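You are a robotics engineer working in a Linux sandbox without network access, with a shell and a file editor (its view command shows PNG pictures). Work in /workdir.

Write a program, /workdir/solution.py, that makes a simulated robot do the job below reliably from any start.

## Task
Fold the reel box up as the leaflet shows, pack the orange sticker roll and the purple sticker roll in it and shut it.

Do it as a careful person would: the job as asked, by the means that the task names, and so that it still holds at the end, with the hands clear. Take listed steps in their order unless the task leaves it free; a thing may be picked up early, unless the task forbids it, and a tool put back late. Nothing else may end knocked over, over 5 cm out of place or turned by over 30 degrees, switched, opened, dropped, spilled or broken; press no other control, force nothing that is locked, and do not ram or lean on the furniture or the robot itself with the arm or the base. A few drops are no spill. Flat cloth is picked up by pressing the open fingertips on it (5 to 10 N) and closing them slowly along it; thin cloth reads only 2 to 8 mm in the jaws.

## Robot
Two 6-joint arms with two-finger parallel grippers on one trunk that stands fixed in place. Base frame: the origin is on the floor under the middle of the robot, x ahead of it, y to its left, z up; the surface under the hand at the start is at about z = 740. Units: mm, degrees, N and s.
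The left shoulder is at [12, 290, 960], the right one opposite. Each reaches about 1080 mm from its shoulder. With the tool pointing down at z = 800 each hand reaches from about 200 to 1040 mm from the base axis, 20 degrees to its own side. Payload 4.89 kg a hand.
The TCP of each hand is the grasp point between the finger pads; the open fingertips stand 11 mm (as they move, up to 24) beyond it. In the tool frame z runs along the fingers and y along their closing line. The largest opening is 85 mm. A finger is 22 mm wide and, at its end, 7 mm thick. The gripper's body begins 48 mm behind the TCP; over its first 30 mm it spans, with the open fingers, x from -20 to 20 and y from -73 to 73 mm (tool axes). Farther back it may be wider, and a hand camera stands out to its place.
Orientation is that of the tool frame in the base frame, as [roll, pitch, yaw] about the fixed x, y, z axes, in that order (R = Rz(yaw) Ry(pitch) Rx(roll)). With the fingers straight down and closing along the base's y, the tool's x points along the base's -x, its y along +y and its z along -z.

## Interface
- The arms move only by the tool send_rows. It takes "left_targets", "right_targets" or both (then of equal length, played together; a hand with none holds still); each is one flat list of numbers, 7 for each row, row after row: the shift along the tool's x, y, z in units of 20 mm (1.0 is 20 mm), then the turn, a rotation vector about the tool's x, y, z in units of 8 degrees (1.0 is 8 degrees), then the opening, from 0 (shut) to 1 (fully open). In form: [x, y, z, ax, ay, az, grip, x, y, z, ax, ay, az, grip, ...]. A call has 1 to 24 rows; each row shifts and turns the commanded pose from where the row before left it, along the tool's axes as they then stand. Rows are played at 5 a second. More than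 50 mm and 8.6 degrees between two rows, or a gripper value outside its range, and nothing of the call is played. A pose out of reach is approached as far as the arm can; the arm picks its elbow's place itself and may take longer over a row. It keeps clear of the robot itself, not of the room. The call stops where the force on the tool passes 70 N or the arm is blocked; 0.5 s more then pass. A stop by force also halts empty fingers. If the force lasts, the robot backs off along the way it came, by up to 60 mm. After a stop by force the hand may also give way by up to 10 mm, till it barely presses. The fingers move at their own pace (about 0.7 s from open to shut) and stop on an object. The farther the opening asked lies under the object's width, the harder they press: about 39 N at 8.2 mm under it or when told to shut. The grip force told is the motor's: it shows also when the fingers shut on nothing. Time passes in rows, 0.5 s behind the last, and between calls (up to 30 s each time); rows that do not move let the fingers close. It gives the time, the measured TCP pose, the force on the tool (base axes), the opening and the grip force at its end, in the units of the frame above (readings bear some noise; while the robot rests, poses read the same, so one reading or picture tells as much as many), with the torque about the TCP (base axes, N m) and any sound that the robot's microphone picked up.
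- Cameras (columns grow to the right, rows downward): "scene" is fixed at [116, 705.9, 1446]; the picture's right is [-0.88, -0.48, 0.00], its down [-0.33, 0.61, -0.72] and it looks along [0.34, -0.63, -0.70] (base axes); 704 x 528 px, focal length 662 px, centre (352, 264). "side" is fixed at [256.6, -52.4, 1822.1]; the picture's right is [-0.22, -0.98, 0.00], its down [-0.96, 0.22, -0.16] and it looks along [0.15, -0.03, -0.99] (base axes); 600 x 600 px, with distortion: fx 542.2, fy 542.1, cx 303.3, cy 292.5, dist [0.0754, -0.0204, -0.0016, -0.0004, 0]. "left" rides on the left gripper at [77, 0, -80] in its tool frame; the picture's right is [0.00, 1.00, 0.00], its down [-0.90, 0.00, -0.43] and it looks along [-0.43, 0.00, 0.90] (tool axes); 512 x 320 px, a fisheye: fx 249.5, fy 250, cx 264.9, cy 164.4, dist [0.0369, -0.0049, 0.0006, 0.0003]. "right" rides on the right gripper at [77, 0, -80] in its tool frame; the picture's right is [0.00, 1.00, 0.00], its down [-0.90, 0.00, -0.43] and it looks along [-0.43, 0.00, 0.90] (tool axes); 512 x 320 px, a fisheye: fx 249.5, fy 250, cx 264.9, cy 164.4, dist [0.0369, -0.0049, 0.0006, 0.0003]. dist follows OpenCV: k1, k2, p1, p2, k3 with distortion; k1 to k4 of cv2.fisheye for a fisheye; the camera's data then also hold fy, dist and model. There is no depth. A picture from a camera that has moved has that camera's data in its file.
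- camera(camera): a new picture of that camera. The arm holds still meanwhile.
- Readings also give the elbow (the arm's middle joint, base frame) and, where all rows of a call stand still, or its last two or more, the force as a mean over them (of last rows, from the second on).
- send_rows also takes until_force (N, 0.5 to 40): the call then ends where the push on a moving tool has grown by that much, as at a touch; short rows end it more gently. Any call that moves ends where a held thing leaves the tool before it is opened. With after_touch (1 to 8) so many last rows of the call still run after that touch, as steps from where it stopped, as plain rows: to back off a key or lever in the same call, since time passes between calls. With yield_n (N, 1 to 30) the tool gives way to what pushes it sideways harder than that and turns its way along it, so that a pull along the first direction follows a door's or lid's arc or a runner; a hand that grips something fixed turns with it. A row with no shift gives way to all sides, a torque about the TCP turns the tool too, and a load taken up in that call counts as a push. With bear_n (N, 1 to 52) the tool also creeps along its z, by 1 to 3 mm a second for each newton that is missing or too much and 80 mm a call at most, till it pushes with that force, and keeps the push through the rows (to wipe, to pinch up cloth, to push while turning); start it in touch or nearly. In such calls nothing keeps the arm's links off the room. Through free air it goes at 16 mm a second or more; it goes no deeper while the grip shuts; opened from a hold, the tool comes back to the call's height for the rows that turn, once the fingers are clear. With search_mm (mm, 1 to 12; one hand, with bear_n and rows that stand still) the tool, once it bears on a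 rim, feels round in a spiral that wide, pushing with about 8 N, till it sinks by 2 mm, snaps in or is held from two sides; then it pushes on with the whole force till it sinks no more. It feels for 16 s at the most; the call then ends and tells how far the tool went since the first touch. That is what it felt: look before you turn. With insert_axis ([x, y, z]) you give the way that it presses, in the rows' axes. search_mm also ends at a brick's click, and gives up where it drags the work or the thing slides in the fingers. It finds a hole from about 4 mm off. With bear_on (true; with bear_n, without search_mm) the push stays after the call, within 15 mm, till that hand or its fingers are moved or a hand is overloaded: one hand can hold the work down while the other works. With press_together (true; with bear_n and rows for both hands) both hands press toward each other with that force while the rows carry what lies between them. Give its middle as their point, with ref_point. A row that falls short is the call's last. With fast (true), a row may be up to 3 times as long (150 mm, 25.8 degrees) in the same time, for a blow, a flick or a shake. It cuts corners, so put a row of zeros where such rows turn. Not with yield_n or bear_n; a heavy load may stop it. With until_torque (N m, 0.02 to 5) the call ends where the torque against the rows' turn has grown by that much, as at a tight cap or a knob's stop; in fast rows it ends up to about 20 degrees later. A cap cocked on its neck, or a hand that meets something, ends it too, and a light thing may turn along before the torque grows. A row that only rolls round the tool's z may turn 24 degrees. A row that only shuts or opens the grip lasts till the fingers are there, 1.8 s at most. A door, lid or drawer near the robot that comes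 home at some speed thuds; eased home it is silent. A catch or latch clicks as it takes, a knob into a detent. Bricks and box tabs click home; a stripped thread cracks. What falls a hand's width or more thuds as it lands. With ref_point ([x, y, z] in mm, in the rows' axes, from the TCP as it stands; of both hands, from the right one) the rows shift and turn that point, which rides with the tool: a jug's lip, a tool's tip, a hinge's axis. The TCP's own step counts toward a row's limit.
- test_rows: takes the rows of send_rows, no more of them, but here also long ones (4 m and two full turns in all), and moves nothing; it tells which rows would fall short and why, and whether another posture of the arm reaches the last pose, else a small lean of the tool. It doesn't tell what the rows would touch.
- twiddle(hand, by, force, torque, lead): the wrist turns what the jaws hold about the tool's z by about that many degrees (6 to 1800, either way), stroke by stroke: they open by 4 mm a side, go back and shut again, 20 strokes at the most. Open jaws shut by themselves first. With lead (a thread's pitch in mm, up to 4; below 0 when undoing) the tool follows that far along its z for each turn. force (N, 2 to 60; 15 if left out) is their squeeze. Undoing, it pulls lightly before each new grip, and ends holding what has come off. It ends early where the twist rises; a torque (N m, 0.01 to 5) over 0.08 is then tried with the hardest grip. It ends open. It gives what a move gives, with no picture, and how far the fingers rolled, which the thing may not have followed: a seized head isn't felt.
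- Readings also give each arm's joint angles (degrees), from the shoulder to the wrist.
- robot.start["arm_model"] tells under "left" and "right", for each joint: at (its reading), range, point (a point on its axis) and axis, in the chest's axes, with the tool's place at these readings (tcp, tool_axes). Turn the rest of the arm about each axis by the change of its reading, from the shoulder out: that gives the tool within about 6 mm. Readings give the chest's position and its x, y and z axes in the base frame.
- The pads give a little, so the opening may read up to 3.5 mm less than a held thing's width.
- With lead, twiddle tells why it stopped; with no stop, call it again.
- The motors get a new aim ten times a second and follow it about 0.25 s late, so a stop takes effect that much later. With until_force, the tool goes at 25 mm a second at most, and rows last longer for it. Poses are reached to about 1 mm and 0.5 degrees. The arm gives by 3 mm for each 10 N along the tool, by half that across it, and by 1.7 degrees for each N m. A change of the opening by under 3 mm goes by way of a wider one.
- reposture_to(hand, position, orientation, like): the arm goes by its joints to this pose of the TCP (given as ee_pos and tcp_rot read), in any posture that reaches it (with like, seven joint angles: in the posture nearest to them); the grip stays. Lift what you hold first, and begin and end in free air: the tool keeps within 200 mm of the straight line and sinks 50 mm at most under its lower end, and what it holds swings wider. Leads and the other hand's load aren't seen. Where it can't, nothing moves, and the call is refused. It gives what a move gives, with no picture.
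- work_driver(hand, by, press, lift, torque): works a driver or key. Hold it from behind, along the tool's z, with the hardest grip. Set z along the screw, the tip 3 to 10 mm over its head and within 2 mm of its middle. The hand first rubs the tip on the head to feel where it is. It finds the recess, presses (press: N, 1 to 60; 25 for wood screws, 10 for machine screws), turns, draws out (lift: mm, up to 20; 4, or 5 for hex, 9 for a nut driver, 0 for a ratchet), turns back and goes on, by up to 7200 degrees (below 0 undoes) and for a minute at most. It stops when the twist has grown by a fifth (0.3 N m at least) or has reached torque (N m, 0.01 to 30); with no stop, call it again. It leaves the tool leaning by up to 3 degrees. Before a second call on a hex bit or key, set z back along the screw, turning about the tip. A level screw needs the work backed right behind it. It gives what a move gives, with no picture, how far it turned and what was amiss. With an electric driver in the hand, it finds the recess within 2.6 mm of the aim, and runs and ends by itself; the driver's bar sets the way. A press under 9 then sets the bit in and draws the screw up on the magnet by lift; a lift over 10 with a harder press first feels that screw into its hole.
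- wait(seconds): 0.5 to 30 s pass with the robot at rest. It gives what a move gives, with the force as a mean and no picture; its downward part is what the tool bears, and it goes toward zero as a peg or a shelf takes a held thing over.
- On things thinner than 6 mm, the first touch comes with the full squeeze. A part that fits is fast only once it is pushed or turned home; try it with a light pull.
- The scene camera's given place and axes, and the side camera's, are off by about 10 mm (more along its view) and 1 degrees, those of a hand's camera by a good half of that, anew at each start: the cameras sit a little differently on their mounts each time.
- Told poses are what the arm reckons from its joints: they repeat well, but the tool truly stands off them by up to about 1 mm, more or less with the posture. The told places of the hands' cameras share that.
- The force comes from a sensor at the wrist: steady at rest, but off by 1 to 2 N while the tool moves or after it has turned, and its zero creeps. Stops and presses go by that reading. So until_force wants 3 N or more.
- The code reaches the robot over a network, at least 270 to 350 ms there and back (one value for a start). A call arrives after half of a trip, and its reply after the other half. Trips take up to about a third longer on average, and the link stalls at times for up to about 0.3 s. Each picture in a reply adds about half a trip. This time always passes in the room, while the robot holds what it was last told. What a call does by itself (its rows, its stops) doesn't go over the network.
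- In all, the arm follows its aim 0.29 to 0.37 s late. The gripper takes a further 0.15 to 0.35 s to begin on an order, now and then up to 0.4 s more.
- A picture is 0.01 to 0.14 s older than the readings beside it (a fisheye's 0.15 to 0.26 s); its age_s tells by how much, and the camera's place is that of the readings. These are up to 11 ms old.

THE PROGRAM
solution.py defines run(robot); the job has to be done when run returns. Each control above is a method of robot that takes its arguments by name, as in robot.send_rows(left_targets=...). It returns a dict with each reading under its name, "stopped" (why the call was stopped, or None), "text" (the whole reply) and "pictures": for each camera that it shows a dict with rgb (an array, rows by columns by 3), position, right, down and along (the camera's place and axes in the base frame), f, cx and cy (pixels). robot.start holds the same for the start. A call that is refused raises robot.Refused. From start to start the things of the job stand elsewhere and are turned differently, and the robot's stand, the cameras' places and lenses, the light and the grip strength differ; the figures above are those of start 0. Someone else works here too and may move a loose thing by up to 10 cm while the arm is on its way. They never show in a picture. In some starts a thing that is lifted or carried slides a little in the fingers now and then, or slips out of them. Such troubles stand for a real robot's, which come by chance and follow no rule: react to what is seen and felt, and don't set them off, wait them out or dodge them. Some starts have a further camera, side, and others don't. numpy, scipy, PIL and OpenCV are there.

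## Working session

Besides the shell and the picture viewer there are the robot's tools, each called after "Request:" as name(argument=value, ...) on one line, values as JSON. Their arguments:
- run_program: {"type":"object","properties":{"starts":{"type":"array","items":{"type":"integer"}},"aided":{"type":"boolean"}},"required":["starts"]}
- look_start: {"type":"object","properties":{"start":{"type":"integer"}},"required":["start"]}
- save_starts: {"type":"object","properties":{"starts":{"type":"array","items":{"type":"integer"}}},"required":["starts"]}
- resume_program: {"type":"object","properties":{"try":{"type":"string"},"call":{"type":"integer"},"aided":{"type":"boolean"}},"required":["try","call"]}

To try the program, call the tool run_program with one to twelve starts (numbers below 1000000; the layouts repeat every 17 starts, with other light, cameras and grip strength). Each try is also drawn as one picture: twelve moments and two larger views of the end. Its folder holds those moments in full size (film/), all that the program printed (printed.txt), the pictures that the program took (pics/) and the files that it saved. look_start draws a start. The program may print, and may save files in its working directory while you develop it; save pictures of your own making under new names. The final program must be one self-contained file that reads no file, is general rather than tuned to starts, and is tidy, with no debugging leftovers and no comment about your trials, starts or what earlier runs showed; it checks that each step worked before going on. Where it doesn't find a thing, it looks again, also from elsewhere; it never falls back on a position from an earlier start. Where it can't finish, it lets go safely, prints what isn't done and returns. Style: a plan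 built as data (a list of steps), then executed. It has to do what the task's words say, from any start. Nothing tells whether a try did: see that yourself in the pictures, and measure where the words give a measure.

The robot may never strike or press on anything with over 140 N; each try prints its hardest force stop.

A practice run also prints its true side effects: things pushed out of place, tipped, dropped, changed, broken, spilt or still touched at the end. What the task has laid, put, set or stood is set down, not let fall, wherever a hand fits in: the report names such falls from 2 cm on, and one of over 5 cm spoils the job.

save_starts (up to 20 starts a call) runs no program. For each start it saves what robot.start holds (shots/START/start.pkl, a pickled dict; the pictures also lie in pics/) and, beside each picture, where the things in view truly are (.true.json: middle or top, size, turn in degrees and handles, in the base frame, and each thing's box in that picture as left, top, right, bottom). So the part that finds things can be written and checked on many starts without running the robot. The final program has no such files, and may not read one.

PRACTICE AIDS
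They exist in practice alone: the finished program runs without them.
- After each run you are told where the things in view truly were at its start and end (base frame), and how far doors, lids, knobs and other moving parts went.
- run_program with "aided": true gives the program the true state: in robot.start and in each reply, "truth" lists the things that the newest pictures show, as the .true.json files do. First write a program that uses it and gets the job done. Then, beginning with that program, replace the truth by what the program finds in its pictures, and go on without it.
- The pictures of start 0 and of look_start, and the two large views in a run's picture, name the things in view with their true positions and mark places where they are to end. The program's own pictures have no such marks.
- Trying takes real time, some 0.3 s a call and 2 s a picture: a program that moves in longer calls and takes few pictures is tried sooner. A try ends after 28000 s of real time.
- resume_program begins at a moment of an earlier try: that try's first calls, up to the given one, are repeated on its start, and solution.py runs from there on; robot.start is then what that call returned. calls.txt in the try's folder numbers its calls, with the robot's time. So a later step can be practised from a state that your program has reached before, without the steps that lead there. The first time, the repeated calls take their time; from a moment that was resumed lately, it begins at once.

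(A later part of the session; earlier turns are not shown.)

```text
truly, at the start (base frame, mm): reel box middle [329.0, 63.0, 741.0], turned -17.0 degrees; sticker roll middle [436.0, -152.0, 750.0], turned -94.0 degrees; reel box inside top [329.0, 65.0, 743.0], turned -17.0 degrees; sticker roll middle [472.0, -287.0, 750.0], turned -150.0 degrees; leaflet middle [707.0, 197.0, 873.0], turned -108.0 degrees; reel box right lid wing middle [471.0, 234.0, 741.0], turned to 0.0 degrees (shut 90.0, open 0.0); reel box right back ear middle [452.0, 134.0, 741.0], turned to 0.0 degrees (shut 90.0, open 0.0); reel box lid middle [386.0, 256.0, 741.0], turned to 0.0 degrees (shut 90.0, open 0.0); reel box right side middle [423.0, 35.0, 741.0], turned to -0.0 degrees (shut 90.0, open 0.0); reel box lid flap middle [413.0, 346.0, 741.0], turned to 0.0 degrees (shut 90.0, open 0.0); reel box back wall middle [358.0, 162.0, 741.0], turned to -0.0 degrees (shut 90.0, open 0.0); reel box left lid wing middle [303.0, 284.0, 741.0], turned to 0.0 degrees (shut 90.0, open 0.0)
truly, at the end (base frame, mm): reel box middle [378.0, 84.0, 741.0], turned -13.0 degrees; sticker roll middle [407.0, 91.0, 753.0], turned -107.0 degrees; reel box inside top [379.0, 85.0, 743.0], turned -13.0 degrees; sticker roll middle [348.0, 77.0, 753.0], turned -163.0 degrees; reel box wall top middle [361.0, 10.0, 790.0], turned to 88.4 degrees (shut 90.0, open 0.0); reel box lid flap middle [363.0, 18.0, 769.0], turned to 86.8 degrees (shut 90.0, open 0.0); reel box lid middle [380.0, 91.0, 789.0], turned to 92.8 degrees (shut 90.0, open 0.0); reel box front wall middle [360.0, 7.0, 766.0], turned to 89.4 degrees (shut 90.0, open 0.0); reel box inner wall middle [362.0, 14.0, 766.0], turned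 to 90.8 degrees (shut 90.0, open 0.0); reel box left front ear middle [318.0, 20.0, 765.0], turned to 89.6 degrees (shut 90.0, open 0.0); reel box right front ear middle [404.0, 0.0, 765.0], turned to 89.6 degrees (shut 90.0, open 0.0); reel box left lid wing middle [314.0, 103.0, 771.0], turned to 96.5 degrees (shut 90.0, open 0.0); reel box right lid wing middle [445.0, 72.0, 771.0], turned to 97.2 degrees (shut 90.0, open 0.0); reel box back wall middle [397.0, 162.0, 766.0], turned to 87.4 degrees (shut 90.0, open 0.0); reel box left side middle [307.0, 101.0, 766.0], turned to 91.5 degrees (shut 90.0, open 0.0); reel box right side middle [450.0, 67.0, 766.0], turned to 91.6 degrees (shut 90.0, open 0.0)
truly, parts that move: reel box right lid wing turns from 90 (shut) to 0 (open) degrees: 0 at the start, 0 to 163.8 on the way, 97.2 at the end; reel box right back ear turns from 90 (shut) to 0 (open) degrees: 0 at the start, -75.4 to 156.8 on the way, 89.5 at the end; reel box lid turns from 90 (shut) to 0 (open) degrees: 0 at the start, -2.3 to 92.8 on the way, 92.8 at the end; reel box right side turns from 90 (shut) to 0 (open) degrees: -0 at the start, -0 to 159.8 on the way, 91.6 at the end; reel box lid flap turns from 90 (shut) to 0 (open) degrees: 0 at the start, 0 to 99.1 on the way, 86.8 at the end; reel box back wall turns from 90 (shut) to 0 (open) degrees: -0 at the start, -0.1 to 90.6 on the way, 87.4 at the end; reel box left lid wing turns from 90 (shut) to 0 (open) degrees: 0 at the start, 0 to 162.6 on the way, 96.5 at the end; reel box right front ear turns from 90 (shut) to 0 (open) degrees: -0 at the start, -75.4 to 158.3 on the way, 89.6 at the end
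Done: find the blank and the rolls
Done: fold up the far side
Done: fold up the near side
Done: fold in the far front ear
Done: fold in the near front ear
Done: fold in the far back ear
Done: fold in the near back ear
Done: set the far side upright
Done: set the near side upright
Done: lift the front wall off the table
Done: fold up the front wall
Done: roll the inner wall over and click its tabs in
Done: lift the back wall off the table
Done: stand the back wall up
Done: fold in the near wing
Done: fold in the far wing
Done: fold in the flap
Done: pack the orange roll
Done: pack the purple roll
Done: see that both rolls lie well in the box
Done: shut the lid
The box is folded, packed and shut.

start 716: the program ran to its end; ended at 815 s after 372 calls; force stops 0; side effects: none; picture: runs/093_start716/film.png
truly, at the start (base frame, mm): reel box middle [645.0, 143.0, 741.0], turned 30.0 degrees; sticker roll middle [795.0, -82.0, 750.0], turned -159.0 degrees; reel box inside top [644.0, 144.0, 743.0], turned 30.0 degrees; sticker roll middle [866.0, -169.0, 750.0], turned 114.0 degrees; reel box lid middle [544.0, 317.0, 741.0], turned to -0.0 degrees (shut 90.0, open 0.0); reel box right lid wing middle [618.0, 364.0, 741.0], turned to 0.0 degrees (shut 90.0, open 0.0); reel box left front ear middle [612.0, 3.0, 741.0], turned to -0.0 degrees (shut 90.0, open 0.0); reel box back wall middle [593.0, 232.0, 741.0], turned to -0.0 degrees (shut 90.0, open 0.0); reel box right back ear middle [678.0, 281.0, 741.0], turned to 0.0 degrees (shut 90.0, open 0.0); reel box lid flap middle [497.0, 398.0, 741.0], turned to 0.0 degrees (shut 90.0, open 0.0); reel box left lid wing middle [466.0, 275.0, 741.0], turned to 0.0 degrees (shut 90.0,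 open 0.0); reel box left back ear middle [508.0, 182.0, 741.0], turned to 0.0 degrees (shut 90.0, open 0.0); reel box right side middle [729.0, 192.0, 741.0], turned to -0.0 degrees (shut 90.0, open 0.0); reel box inner wall middle [724.0, 6.0, 741.0], turned to 0.0 degrees (shut 90.0, open 0.0); reel box wall top middle [710.0, 30.0, 741.0], turned to -0.0 degrees (shut 90.0, open 0.0); reel box left side middle [560.0, 93.0, 741.0], turned to -0.0 degrees (shut 90.0, open 0.0)
truly, at the end (base frame, mm): reel box middle [599.0, 89.0, 741.0], turned 20.0 degrees; sticker roll middle [621.0, 112.0, 753.0], turned -139.0 degrees; reel box inside top [599.0, 90.0, 743.0], turned 20.0 degrees; sticker roll middle [578.0, 68.0, 753.0], turned 131.0 degrees; reel box wall top middle [625.0, 17.0, 790.0], turned to 86.6 degrees (shut 90.0, open 0.0); reel box lid middle [597.0, 95.0, 788.0], turned to 93.9 degrees (shut 90.0, open 0.0); reel box front wall middle [627.0, 14.0, 766.0], turned to 89.4 degrees (shut 90.0, open 0.0); reel box inner wall middle [624.0, 21.0, 766.0], turned to 92.6 degrees (shut 90.0, open 0.0); reel box lid flap middle [623.0, 25.0, 766.0], turned to 85.8 degrees (shut 90.0, open 0.0); reel box right front ear middle [667.0, 33.0, 765.0], turned to 89.6 degrees (shut 90.0, open 0.0); reel box left front ear middle [584.0, 2.0, 765.0], turned to 89.6 degrees (shut 90.0, open 0.0); reel box left lid wing middle [534.0, 70.0, 769.0], turned to 95.8 degrees (shut 90.0, open 0.0); reel box right lid wing middle [662.0, 116.0, 769.0], turned to 94.9 degrees (shut 90.0, open 0.0); reel box back wall middle [572.0, 164.0, 766.0], turned to 87.5 degrees (shut 90.0, open 0.0); reel box right side middle [668.0, 114.0, 766.0], turned to 91.5 degrees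 (shut 90.0, open 0.0); reel box left side middle [530.0, 64.0, 766.0], turned to 91.5 degrees (shut 90.0, open 0.0)
truly, parts that move: reel box lid turns from 90 (shut) to 0 (open) degrees: -0 at the start, -2.6 to 93.9 on the way, 93.9 at the end; reel box right lid wing turns from 90 (shut) to 0 (open) degrees: 0 at the start, -0.4 to 160.1 on the way, 94.9 at the end; reel box left front ear turns from 90 (shut) to 0 (open) degrees: -0 at the start, -73.6 to 157.9 on the way, 89.6 at the end; reel box back wall turns from 90 (shut) to 0 (open) degrees: -0 at the start, -0.7 to 90.5 on the way, 87.5 at the end; reel box right back ear turns from 90 (shut) to 0 (open) degrees: 0 at the start, -75.1 to 158.9 on the way, 89.5 at the end; reel box lid flap turns from 90 (shut) to 0 (open) degrees: 0 at the start, 0 to 99.4 on the way, 85.8 at the end; reel box left lid wing turns from 90 (shut) to 0 (open) degrees: 0 at the start, 0 to 161.5 on the way, 95.8 at the end; reel box left back ear turns from 90 (shut) to 0 (open) degrees: 0 at the start, -73.6 to 156 on the way, 89.5 at the end
Done: find the blank and the rolls
Done: fold up the far side
Done: fold up the near side
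Done: fold in the near front ear
Done: fold in the far back ear
Done: fold in the near back ear
Done: fold in the far front ear
Done: set the far side upright
Done: set the near side upright
Done: lift the front wall off the table
Done: fold up the front wall
Done: roll the inner wall over and click its tabs in
Done: lift the back wall off the table
Done: stand the back wall up
Done: fold in the far wing
Done: fold in the near wing
Done: fold in the flap
Done: pack the orange roll
Done: pack the purple roll
Done: see that both rolls lie well in the box
Done: shut the lid
The box is folded, packed and shut.
```

```bash
cd /workdir && ls runs/093_start700/film | tail -5 && python3 - <<'E'
import glob,cv2,numpy as np,sys
sys.path.insert(0,'dev')
ims=[]
for d in sorted(glob.glob('runs/093_start*')):
    f=sorted(glob.glob(d+'/pics/*_left.png'))[-1]
    im=cv2.imread(f)[:, 56:456].copy(); cv2.putText(im,d[-3:],(5,20),0,.7,(255,255,255),2); ims.append(im)
cv2.imwrite('/tmp/end093.png',np.vstack([np.hstack(ims[i:i+4]) for i in (0,4,8)]))
E
```

```text
07_347s.png
08_481s.png
09_668s.png
10_745s.png
11_840s.png
```

View /tmp/end093.png

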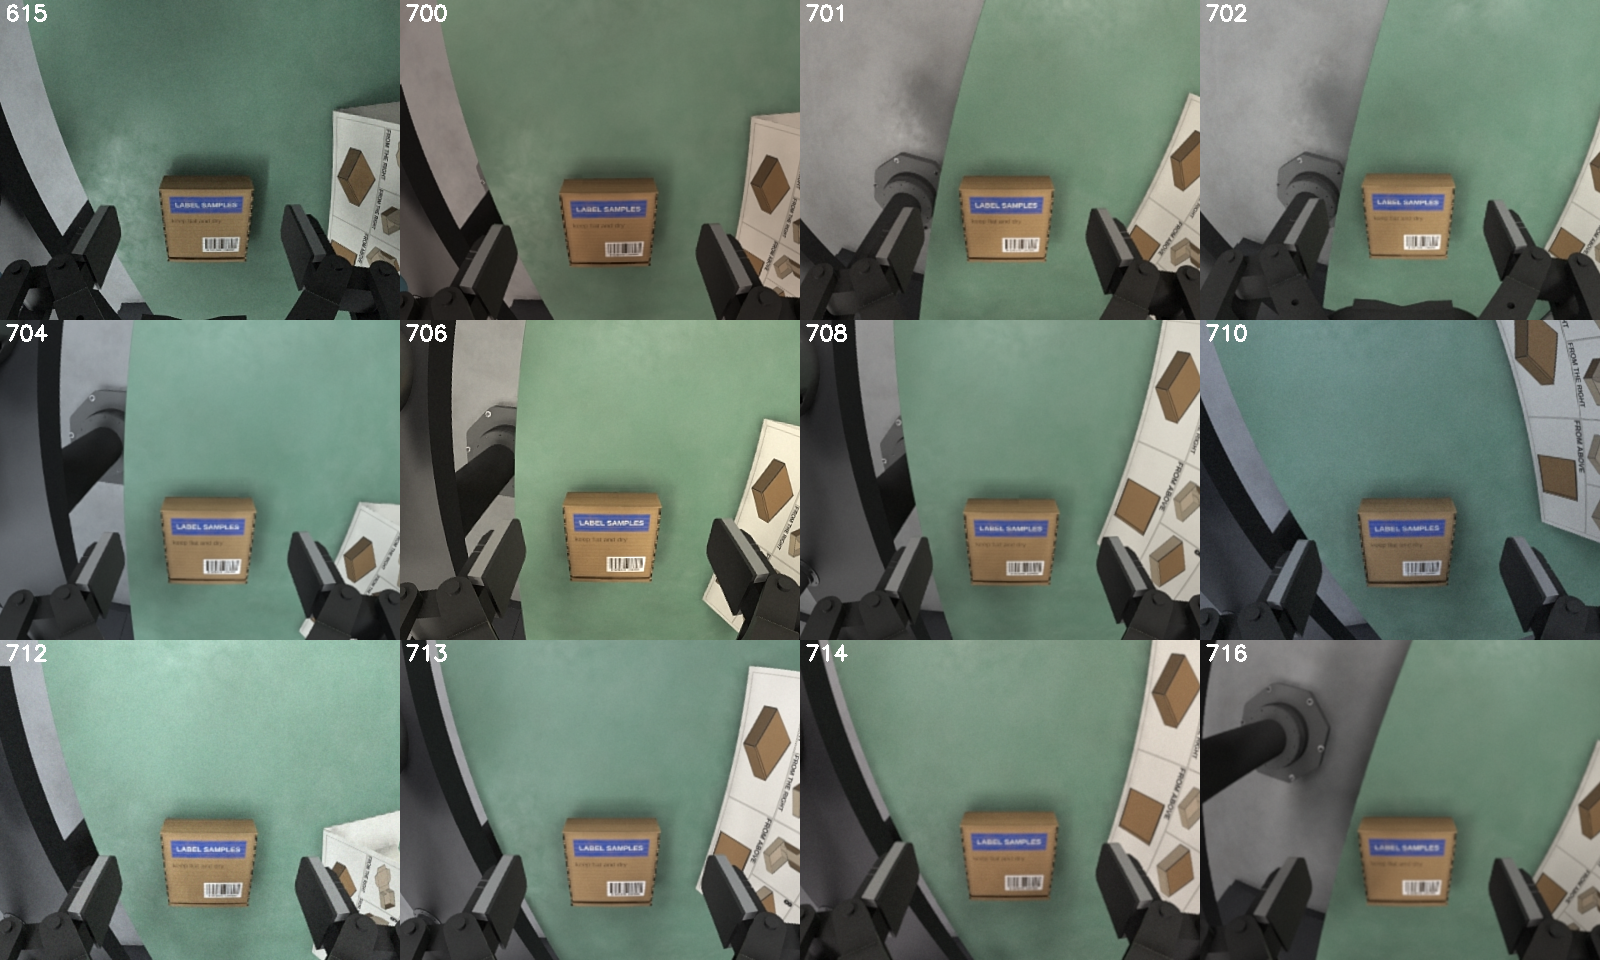

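View /workdir/runs/093_start712/film.png

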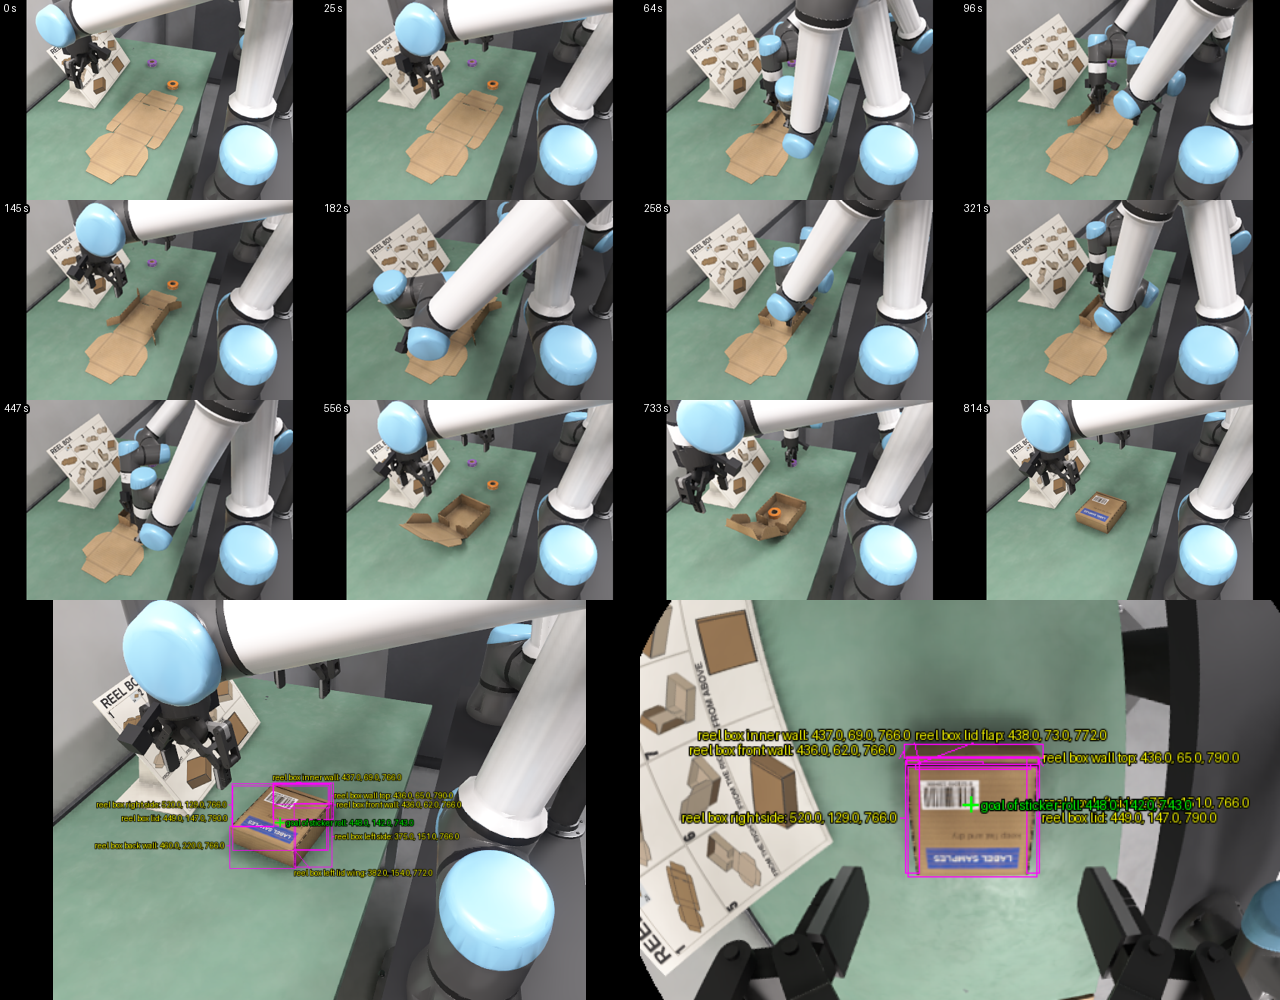

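Request:
run_program(starts=[703,705,707,709,711,715,8123,23457,51234,77781,140009,903211])

```text
start 703: the program ran to its end; ended at 854 s after 371 calls; force stops 0; side effects: none; picture: runs/094_start703/film.png
truly, at the start (base frame, mm): reel box middle [727.0, 91.0, 741.0], turned -169.0 degrees; sticker roll middle [533.0, 25.0, 750.0], turned 76.0 degrees; reel box inside top [727.0, 90.0, 743.0], turned -169.0 degrees; sticker roll middle [595.0, -106.0, 750.0], turned 57.0 degrees; reel box inner wall middle [698.0, 246.0, 741.0], turned to 0.0 degrees (shut 90.0, open 0.0); reel box wall top middle [703.0, 220.0, 741.0], turned to -0.0 degrees (shut 90.0, open 0.0); reel box front wall middle [708.0, 193.0, 741.0], turned to -0.0 degrees (shut 90.0, open 0.0); reel box left front ear middle [804.0, 213.0, 741.0], turned to -0.0 degrees (shut 90.0, open 0.0); reel box right lid wing middle [678.0, -126.0, 741.0], turned to 0.0 degrees (shut 90.0, open 0.0); reel box lid flap middle [781.0, -198.0, 741.0], turned to 0.0 degrees (shut 90.0, open 0.0); reel box right front ear middle [611.0, 177.0, 741.0], turned to -0.0 degrees (shut 90.0, open 0.0); reel box lid middle [764.0, -106.0, 741.0], turned to 0.0 degrees (shut 90.0, open 0.0); reel box right back ear middle [650.0, -28.0, 741.0], turned to 0.0 degrees (shut 90.0, open 0.0); reel box left side middle [823.0, 110.0, 741.0], turned to -0.0 degrees (shut 90.0, open 0.0); reel box left lid wing middle [851.0, -93.0, 741.0], turned to 0.0 degrees (shut 90.0, open 0.0); reel box back wall middle [746.0, -10.0, 741.0], turned to -0.0 degrees (shut 90.0, open 0.0)
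truly, at the end (base frame, mm): reel box middle [719.0, 75.0, 741.0], turned -161.0 degrees; sticker roll middle [750.0, 71.0, 753.0], turned 94.0 degrees; reel box inside top [720.0, 73.0, 743.0], turned -161.0 degrees; sticker roll middle [692.0, 79.0, 753.0], turned 76.0 degrees; reel box wall top middle [695.0, 147.0, 790.0], turned to 85.4 degrees (shut 90.0, open 0.0); reel box lid middle [722.0, 68.0, 788.0], turned to 93.6 degrees (shut 90.0, open 0.0); reel box lid flap middle [697.0, 139.0, 767.0], turned to 86.1 degrees (shut 90.0, open 0.0); reel box inner wall middle [696.0, 143.0, 766.0], turned to 93.7 degrees (shut 90.0, open 0.0); reel box front wall middle [694.0, 150.0, 766.0], turned to 89.4 degrees (shut 90.0, open 0.0); reel box right front ear middle [653.0, 132.0, 765.0], turned to 89.6 degrees (shut 90.0, open 0.0); reel box left front ear middle [737.0, 161.0, 765.0], turned to 89.6 degrees (shut 90.0, open 0.0); reel box right lid wing middle [657.0, 49.0, 770.0], turned to 95.6 degrees (shut 90.0, open 0.0); reel box left lid wing middle [785.0, 93.0, 770.0], turned to 93.7 degrees (shut 90.0, open 0.0); reel box back wall middle [745.0, -1.0, 766.0], turned to 87.5 degrees (shut 90.0, open 0.0); reel box right side middle [650.0, 51.0, 766.0], turned to 91.4 degrees (shut 90.0, open 0.0); reel box left side middle [789.0, 98.0, 766.0], turned to 91.4 degrees (shut 90.0, open 0.0)
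truly, parts that move: reel box inner wall turns from 90 (shut) to 0 (open) degrees: 0 at the start, 0 to 109 on the way, 93.7 at the end; reel box wall top turns from 90 (shut) to 0 (open) degrees: -0 at the start, -0.3 to 98.5 on the way, 85.4 at the end; reel box front wall turns from 90 (shut) to 0 (open) degrees: -0 at the start, -0.4 to 91 on the way, 89.4 at the end; reel box left front ear turns from 90 (shut) to 0 (open) degrees: -0 at the start, -72.8 to 157.7 on the way, 89.6 at the end; reel box right lid wing turns from 90 (shut) to 0 (open) degrees: 0 at the start, -1 to 161.2 on the way, 95.6 at the end; reel box lid flap turns from 90 (shut) to 0 (open) degrees: 0 at the start, 0 to 98.8 on the way, 86.1 at the end; reel box right front ear turns from 90 (shut) to 0 (open) degrees: -0 at the start, -73.1 to 159.4 on the way, 89.6 at the end; reel box lid turns from 90 (shut) to 0 (open) degrees: 0 at the start, -3.3 to 93.6 on the way, 93.6 at the end
Done: find the blank and the rolls
Done: fold up the far side
Done: fold up the near side
Done: fold in the far front ear
Done: fold in the near front ear
Done: fold in the near back ear
Done: fold in the far back ear
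Done: set the far side upright
Done: set the near side upright
Done: lift the front wall off the table
Done: fold up the front wall
Done: roll the inner wall over and click its tabs in
Done: lift the back wall off the table
Done: stand the back wall up
Done: fold in the far wing
Done: fold in the near wing
Done: fold in the flap
Done: pack the orange roll
Done: pack the purple roll
Done: see that both rolls lie well in the box
Done: shut the lid
The box is folded, packed and shut.

start 705: the program ran to its end; ended at 843 s after 386 calls; force stops 0; side effects: none; picture: runs/094_start705/film.png
truly, at the start (base frame, mm): reel box middle [511.0, 233.0, 741.0], turned -12.0 degrees; sticker roll middle [359.0, 5.0, 750.0], turned -58.0 degrees; reel box inside top [511.0, 235.0, 743.0], turned -12.0 degrees; sticker roll middle [681.0, -52.0, 750.0], turned -68.0 degrees; reel box right lid wing middle [640.0, 414.0, 741.0], turned to 0.0 degrees (shut 90.0, open 0.0); reel box lid middle [553.0, 430.0, 741.0], turned to 0.0 degrees (shut 90.0, open 0.0); reel box lid flap middle [573.0, 521.0, 741.0], turned to 0.0 degrees (shut 90.0, open 0.0); reel box right back ear middle [628.0, 313.0, 741.0], turned to 0.0 degrees (shut 90.0, open 0.0); reel box back wall middle [533.0, 334.0, 741.0], turned to -0.0 degrees (shut 90.0, open 0.0); reel box left lid wing middle [468.0, 451.0, 741.0], turned to 0.0 degrees (shut 90.0, open 0.0); leaflet middle [806.0, 226.0, 873.0], turned -75.0 degrees; reel box inner wall middle [478.0, 79.0, 741.0], turned to 0.0 degrees (shut 90.0, open 0.0); reel box left back ear middle [437.0, 354.0, 741.0], turned to 0.0 degrees (shut 90.0, open 0.0); reel box right side middle [607.0, 212.0, 741.0], turned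 to -0.0 degrees (shut 90.0, open 0.0); reel box right front ear middle [585.0, 110.0, 741.0], turned to -0.0 degrees (shut 90.0, open 0.0); reel box wall top middle [484.0, 105.0, 741.0], turned to -0.0 degrees (shut 90.0, open 0.0)
truly, at the end (base frame, mm): reel box middle [470.0, 193.0, 741.0], turned 0.0 degrees; sticker roll middle [495.0, 206.0, 753.0], turned -58.0 degrees; reel box inside top [470.0, 195.0, 743.0], turned 0.0 degrees; sticker roll middle [443.0, 180.0, 753.0], turned -68.0 degrees; reel box wall top middle [471.0, 117.0, 790.0], turned to 87.4 degrees (shut 90.0, open 0.0); reel box lid middle [470.0, 200.0, 788.0], turned to 93.4 degrees (shut 90.0, open 0.0); reel box lid flap middle [471.0, 126.0, 768.0], turned to 86.3 degrees (shut 90.0, open 0.0); reel box front wall middle [471.0, 114.0, 766.0], turned to 89.4 degrees (shut 90.0, open 0.0); reel box inner wall middle [471.0, 121.0, 766.0], turned to 91.8 degrees (shut 90.0, open 0.0); reel box left front ear middle [426.0, 117.0, 765.0], turned to 89.6 degrees (shut 90.0, open 0.0); reel box right front ear middle [515.0, 118.0, 765.0], turned to 89.6 degrees (shut 90.0, open 0.0); reel box left lid wing middle [403.0, 198.0, 770.0], turned to 96.3 degrees (shut 90.0, open 0.0); reel box right lid wing middle [538.0, 198.0, 770.0], turned to 95.0 degrees (shut 90.0, open 0.0); reel box back wall middle [470.0, 274.0, 766.0], turned to 87.4 degrees (shut 90.0, open 0.0); reel box left side middle [397.0, 193.0, 766.0], turned to 91.5 degrees (shut 90.0, open 0.0); reel box right side middle [544.0, 194.0, 766.0], turned to 91.5 degrees (shut 90.0, open 0.0)
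truly, parts that move: reel box right lid wing turns from 90 (shut) to 0 (open) degrees: 0 at the start, 0 to 160 on the way, 95 at the end; reel box lid turns from 90 (shut) to 0 (open) degrees: 0 at the start, -2.3 to 93.4 on the way, 93.4 at the end; reel box lid flap turns from 90 (shut) to 0 (open) degrees: 0 at the start, 0 to 99.3 on the way, 86.3 at the end; reel box right back ear turns from 90 (shut) to 0 (open) degrees: 0 at the start, -71.9 to 157.9 on the way, 89.5 at the end; reel box back wall turns from 90 (shut) to 0 (open) degrees: -0 at the start, -0.1 to 90.6 on the way, 87.4 at the end; reel box left lid wing turns from 90 (shut) to 0 (open) degrees: 0 at the start, 0 to 162.4 on the way, 96.3 at the end; reel box inner wall turns from 90 (shut) to 0 (open) degrees: 0 at the start, 0 to 108.6 on the way, 91.8 at the end; reel box left back ear turns from 90 (shut) to 0 (open) degrees: 0 at the start, -75.2 to 158.4 on the way, 89.5 at the end
Done: find the blank and the rolls
Done: fold up the far side
Done: fold up the near side
Done: fold in the far front ear
Done: fold in the near front ear
Done: fold in the far back ear
Done: fold in the near back ear
Done: set the far side upright
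Done: set the near side upright
Done: lift the front wall off the table
Done: fold up the front wall
Done: roll the inner wall over and click its tabs in
Done: lift the back wall off the table
Done: stand the back wall up
Done: fold in the near wing
Done: fold in the far wing
Done: fold in the flap
Done: pack the orange roll
Done: pack the purple roll
Done: see that both rolls lie well in the box
Done: shut the lid
The box is folded, packed and shut.

start 707: the program ran to its end; ended at 822 s after 370 calls; force stops 0; side effects: none; picture: runs/094_start707/film.png
truly, at the start (base frame, mm): reel box middle [392.0, 135.0, 741.0], turned 26.0 degrees; sticker roll middle [417.0, -123.0, 750.0], turned 170.0 degrees; reel box inside top [392.0, 137.0, 743.0], turned 26.0 degrees; sticker roll middle [547.0, -74.0, 750.0], turned 77.0 degrees; leaflet middle [744.0, 280.0, 873.0], turned -94.0 degrees; reel box inner wall middle [463.0, -6.0, 741.0], turned to 0.0 degrees (shut 90.0, open 0.0); reel box wall top middle [451.0, 18.0, 741.0], turned to -0.0 degrees (shut 90.0, open 0.0); reel box front wall middle [438.0, 43.0, 741.0], turned to -0.0 degrees (shut 90.0, open 0.0); reel box right back ear middle [434.0, 271.0, 741.0], turned to 0.0 degrees (shut 90.0, open 0.0); reel box right front ear middle [527.0, 85.0, 741.0], turned to -0.0 degrees (shut 90.0, open 0.0); reel box right lid wing middle [380.0, 357.0, 741.0], turned to 0.0 degrees (shut 90.0, open 0.0); reel box left front ear middle [351.0, -3.0, 741.0], turned to -0.0 degrees (shut 90.0, open 0.0); reel box right side middle [480.0, 179.0, 741.0], turned to -0.0 degrees (shut 90.0, open 0.0); reel box back wall middle [346.0, 228.0, 741.0], turned to -0.0 degrees (shut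 90.0, open 0.0); reel box lid middle [303.0, 315.0, 741.0], turned to -0.0 degrees (shut 90.0, open 0.0); reel box left side middle [304.0, 91.0, 741.0], turned to -0.0 degrees (shut 90.0, open 0.0)
truly, at the end (base frame, mm): reel box middle [449.0, 140.0, 741.0], turned 5.0 degrees; sticker roll middle [475.0, 156.0, 753.0], turned 177.0 degrees; reel box inside top [449.0, 142.0, 743.0], turned 5.0 degrees; sticker roll middle [425.0, 127.0, 753.0], turned 82.0 degrees; reel box wall top middle [457.0, 64.0, 790.0], turned to 89.1 degrees (shut 90.0, open 0.0); reel box lid middle [449.0, 147.0, 788.0], turned to 93.3 degrees (shut 90.0, open 0.0); reel box lid flap middle [456.0, 72.0, 768.0], turned to 86.3 degrees (shut 90.0, open 0.0); reel box front wall middle [457.0, 61.0, 766.0], turned to 89.4 degrees (shut 90.0, open 0.0); reel box inner wall middle [456.0, 68.0, 766.0], turned to 90.0 degrees (shut 90.0, open 0.0); reel box left front ear middle [413.0, 60.0, 765.0], turned to 89.6 degrees (shut 90.0, open 0.0); reel box right front ear middle [501.0, 69.0, 765.0], turned to 89.6 degrees (shut 90.0, open 0.0); reel box left lid wing middle [382.0, 138.0, 770.0], turned to 97.7 degrees (shut 90.0, open 0.0); reel box right lid wing middle [517.0, 151.0, 770.0], turned to 95.2 degrees (shut 90.0, open 0.0); reel box back wall middle [442.0, 220.0, 766.0], turned to 87.4 degrees (shut 90.0, open 0.0); reel box left side middle [376.0, 133.0, 766.0], turned to 91.5 degrees (shut 90.0, open 0.0); reel box right side middle [523.0, 147.0, 766.0], turned to 91.1 degrees (shut 90.0, open 0.0)
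truly, parts that move: reel box inner wall turns from 90 (shut) to 0 (open) degrees: 0 at the start, 0 to 109.2 on the way, 90 at the end; reel box wall top turns from 90 (shut) to 0 (open) degrees: -0 at the start, -0.4 to 98.4 on the way, 89.1 at the end; reel box front wall turns from 90 (shut) to 0 (open) degrees: -0 at the start, -0.6 to 91.1 on the way, 89.4 at the end; reel box right back ear turns from 90 (shut) to 0 (open) degrees: 0 at the start, -75.4 to 159.1 on the way, 89.5 at the end; reel box right front ear turns from 90 (shut) to 0 (open) degrees: -0 at the start, -75.4 to 158.7 on the way, 89.6 at the end; reel box right lid wing turns from 90 (shut) to 0 (open) degrees: 0 at the start, 0 to 160.4 on the way, 95.2 at the end; reel box left front ear turns from 90 (shut) to 0 (open) degrees: -0 at the start, -75.5 to 164.7 on the way, 89.6 at the end; reel box right side turns from 90 (shut) to 0 (open) degrees: -0 at the start, -0 to 159.8 on the way, 91.1 at the end
Done: find the blank and the rolls
Done: fold up the far side
Done: fold up the near side
Done: fold in the far back ear
Done: fold in the near back ear
Done: fold in the far front ear
Done: fold in the near front ear
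Done: set the far side upright
Done: set the near side upright
Done: lift the front wall off the table
Done: fold up the front wall
Done: roll the inner wall over and click its tabs in
Done: lift the back wall off the table
Done: stand the back wall up
Done: fold in the far wing
Done: fold in the near wing
Done: fold in the flap
Done: pack the orange roll
Done: pack the purple roll
Done: see that both rolls lie well in the box
Done: shut the lid
The box is folded, packed and shut.

start 709: the program ran to its end; ended at 799 s after 372 calls; force stops 0; side effects: none; picture: runs/094_start709/film.png
truly, at the start (base frame, mm): reel box middle [433.0, 136.0, 741.0], turned -18.0 degrees; sticker roll middle [263.0, -63.0, 750.0], turned -144.0 degrees; reel box inside top [434.0, 138.0, 743.0], turned -18.0 degrees; sticker roll middle [387.0, -102.0, 750.0], turned 81.0 degrees; leaflet middle [713.0, 0.0, 873.0], turned -88.0 degrees; reel box right front ear middle [493.0, 6.0, 741.0], turned to -0.0 degrees (shut 90.0, open 0.0); reel box lid middle [496.0, 327.0, 741.0], turned to 0.0 degrees (shut 90.0, open 0.0); reel box inner wall middle [384.0, -14.0, 741.0], turned to 0.0 degrees (shut 90.0, open 0.0); reel box lid flap middle [525.0, 416.0, 741.0], turned to 0.0 degrees (shut 90.0, open 0.0); reel box wall top middle [392.0, 12.0, 741.0], turned to -0.0 degrees (shut 90.0, open 0.0); reel box right lid wing middle [580.0, 302.0, 741.0], turned to 0.0 degrees (shut 90.0, open 0.0); reel box front wall middle [401.0, 38.0, 741.0], turned to -0.0 degrees (shut 90.0, open 0.0); reel box left lid wing middle [414.0, 358.0, 741.0], turned to 0.0 degrees (shut 90.0, open 0.0); reel box right side middle [526.0, 105.0, 741.0], turned to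 -0.0 degrees (shut 90.0, open 0.0); reel box back wall middle [465.0, 234.0, 741.0], turned to -0.0 degrees (shut 90.0, open 0.0); reel box right back ear middle [558.0, 203.0, 741.0], turned to 0.0 degrees (shut 90.0, open 0.0)
truly, at the end (base frame, mm): reel box middle [445.0, 138.0, 741.0], turned 16.0 degrees; sticker roll middle [468.0, 158.0, 753.0], turned -128.0 degrees; reel box inside top [445.0, 140.0, 743.0], turned 16.0 degrees; sticker roll middle [422.0, 118.0, 753.0], turned 97.0 degrees; reel box wall top middle [466.0, 65.0, 790.0], turned to 89.0 degrees (shut 90.0, open 0.0); reel box lid middle [443.0, 145.0, 788.0], turned to 93.7 degrees (shut 90.0, open 0.0); reel box lid flap middle [464.0, 73.0, 767.0], turned to 86.0 degrees (shut 90.0, open 0.0); reel box front wall middle [467.0, 62.0, 766.0], turned to 89.4 degrees (shut 90.0, open 0.0); reel box inner wall middle [465.0, 69.0, 766.0], turned to 90.2 degrees (shut 90.0, open 0.0); reel box left front ear middle [424.0, 53.0, 765.0], turned to 89.6 degrees (shut 90.0, open 0.0); reel box right front ear middle [509.0, 77.0, 765.0], turned to 89.6 degrees (shut 90.0, open 0.0); reel box left lid wing middle [379.0, 123.0, 770.0], turned to 96.2 degrees (shut 90.0, open 0.0); reel box right lid wing middle [509.0, 161.0, 770.0], turned to 96.6 degrees (shut 90.0, open 0.0); reel box left side middle [374.0, 118.0, 766.0], turned to 91.1 degrees (shut 90.0, open 0.0); reel box back wall middle [423.0, 215.0, 766.0], turned to 87.5 degrees (shut 90.0, open 0.0); reel box right side middle [516.0, 158.0, 766.0], turned to 91.4 degrees (shut 90.0, open 0.0)
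truly, parts that move: reel box right front ear turns from 90 (shut) to 0 (open) degrees: -0 at the start, -73.7 to 158.1 on the way, 89.6 at the end; reel box lid turns from 90 (shut) to 0 (open) degrees: 0 at the start, -2.6 to 93.7 on the way, 93.7 at the end; reel box inner wall turns from 90 (shut) to 0 (open) degrees: 0 at the start, 0 to 108.4 on the way, 90.2 at the end; reel box lid flap turns from 90 (shut) to 0 (open) degrees: 0 at the start, 0 to 101.7 on the way, 86 at the end; reel box wall top turns from 90 (shut) to 0 (open) degrees: -0 at the start, -0.3 to 98.5 on the way, 89 at the end; reel box right lid wing turns from 90 (shut) to 0 (open) degrees: 0 at the start, -0.4 to 162.9 on the way, 96.6 at the end; reel box front wall turns from 90 (shut) to 0 (open) degrees: -0 at the start, -0.4 to 90.6 on the way, 89.4 at the end; reel box left lid wing turns from 90 (shut) to 0 (open) degrees: 0 at the start, 0 to 162.2 on the way, 96.2 at the end
Done: find the blank and the rolls
Done: fold up the far side
Done: fold up the near side
Done: fold in the far front ear
Done: fold in the near front ear
Done: fold in the near back ear
Done: fold in the far back ear
Done: set the far side upright
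Done: set the near side upright
Done: lift the front wall off the table
Done: fold up the front wall
Done: roll the inner wall over and click its tabs in
Done: lift the back wall off the table
Done: stand the back wall up
Done: fold in the far wing
Done: fold in the near wing
Done: fold in the flap
Done: pack the orange roll
Done: pack the purple roll
Done: see that both rolls lie well in the box
Done: shut the lid
The box is folded, packed and shut.

start 711: the program ran to its end; ended at 817 s after 386 calls; force stops 0; side effects: none; picture: runs/094_start711/film.png
truly, at the start (base frame, mm): reel box middle [408.0, 242.0, 741.0], turned -14.0 degrees; sticker roll middle [250.0, -195.0, 750.0], turned -154.0 degrees; reel box inside top [409.0, 243.0, 743.0], turned -14.0 degrees; sticker roll middle [480.0, -150.0, 750.0], turned -60.0 degrees; leaflet middle [711.0, 226.0, 873.0], turned -93.0 degrees; reel box right back ear middle [529.0, 317.0, 741.0], turned to 0.0 degrees (shut 90.0, open 0.0); reel box right lid wing middle [544.0, 418.0, 741.0], turned to 0.0 degrees (shut 90.0, open 0.0); reel box right side middle [504.0, 218.0, 741.0], turned to -0.0 degrees (shut 90.0, open 0.0); reel box back wall middle [434.0, 342.0, 741.0], turned to -0.0 degrees (shut 90.0, open 0.0); reel box lid middle [458.0, 437.0, 741.0], turned to 0.0 degrees (shut 90.0, open 0.0); reel box right front ear middle [478.0, 116.0, 741.0], turned to -0.0 degrees (shut 90.0, open 0.0); reel box lid flap middle [481.0, 527.0, 741.0], turned to 0.0 degrees (shut 90.0, open 0.0)
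truly, at the end (base frame, mm): reel box middle [415.0, 112.0, 741.0], turned -2.0 degrees; sticker roll middle [442.0, 124.0, 753.0], turned -150.0 degrees; reel box inside top [415.0, 113.0, 743.0], turned -2.0 degrees; sticker roll middle [386.0, 99.0, 753.0], turned -61.0 degrees; reel box wall top middle [413.0, 36.0, 790.0], turned to 88.2 degrees (shut 90.0, open 0.0); reel box lid flap middle [413.0, 44.0, 769.0], turned to 86.7 degrees (shut 90.0, open 0.0); reel box lid middle [415.0, 119.0, 789.0], turned to 92.9 degrees (shut 90.0, open 0.0); reel box front wall middle [413.0, 32.0, 766.0], turned to 89.4 degrees (shut 90.0, open 0.0); reel box inner wall middle [413.0, 39.0, 766.0], turned to 91.0 degrees (shut 90.0, open 0.0); reel box left front ear middle [369.0, 37.0, 765.0], turned to 89.6 degrees (shut 90.0, open 0.0); reel box right front ear middle [457.0, 35.0, 765.0], turned to 89.6 degrees (shut 90.0, open 0.0); reel box right lid wing middle [483.0, 114.0, 771.0], turned to 96.7 degrees (shut 90.0, open 0.0); reel box left lid wing middle [347.0, 118.0, 771.0], turned to 94.8 degrees (shut 90.0, open 0.0); reel box back wall middle [417.0, 192.0, 766.0], turned to 87.4 degrees (shut 90.0, open 0.0); reel box left side middle [341.0, 114.0, 766.0], turned to 90.6 degrees (shut 90.0, open 0.0); reel box right side middle [488.0, 110.0, 766.0], turned to 91.6 degrees (shut 90.0, open 0.0)
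truly, parts that move: reel box right back ear turns from 90 (shut) to 0 (open) degrees: 0 at the start, -73.3 to 157 on the way, 89.5 at the end; reel box right lid wing turns from 90 (shut) to 0 (open) degrees: 0 at the start, 0 to 163 on the way, 96.7 at the end; reel box right side turns from 90 (shut) to 0 (open) degrees: -0 at the start, -0 to 159.2 on the way, 91.6 at the end; reel box back wall turns from 90 (shut) to 0 (open) degrees: -0 at the start, -0.1 to 90.5 on the way, 87.4 at the end; reel box lid turns from 90 (shut) to 0 (open) degrees: 0 at the start, -2.1 to 92.9 on the way, 92.9 at the end; reel box right front ear turns from 90 (shut) to 0 (open) degrees: -0 at the start, -73.4 to 157.8 on the way, 89.6 at the end; reel box lid flap turns from 90 (shut) to 0 (open) degrees: 0 at the start, 0 to 100.3 on the way, 86.7 at the end; reel box left side turns from 90 (shut) to 0 (open) degrees: -0 at the start, -0 to 160 on the way, 90.6 at the end
Done: find the blank and the rolls
Done: fold up the far side
Done: fold up the near side
Done: fold in the far front ear
Done: fold in the near front ear
Done: fold in the far back ear
Done: fold in the near back ear
Done: set the far side upright
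Done: set the near side upright
Done: lift the front wall off the table
Done: fold up the front wall
Done: roll the inner wall over and click its tabs in
Done: lift the back wall off the table
Done: stand the back wall up
Done: fold in the near wing
Done: fold in the far wing
Done: fold in the flap
Done: pack the orange roll
Done: pack the purple roll
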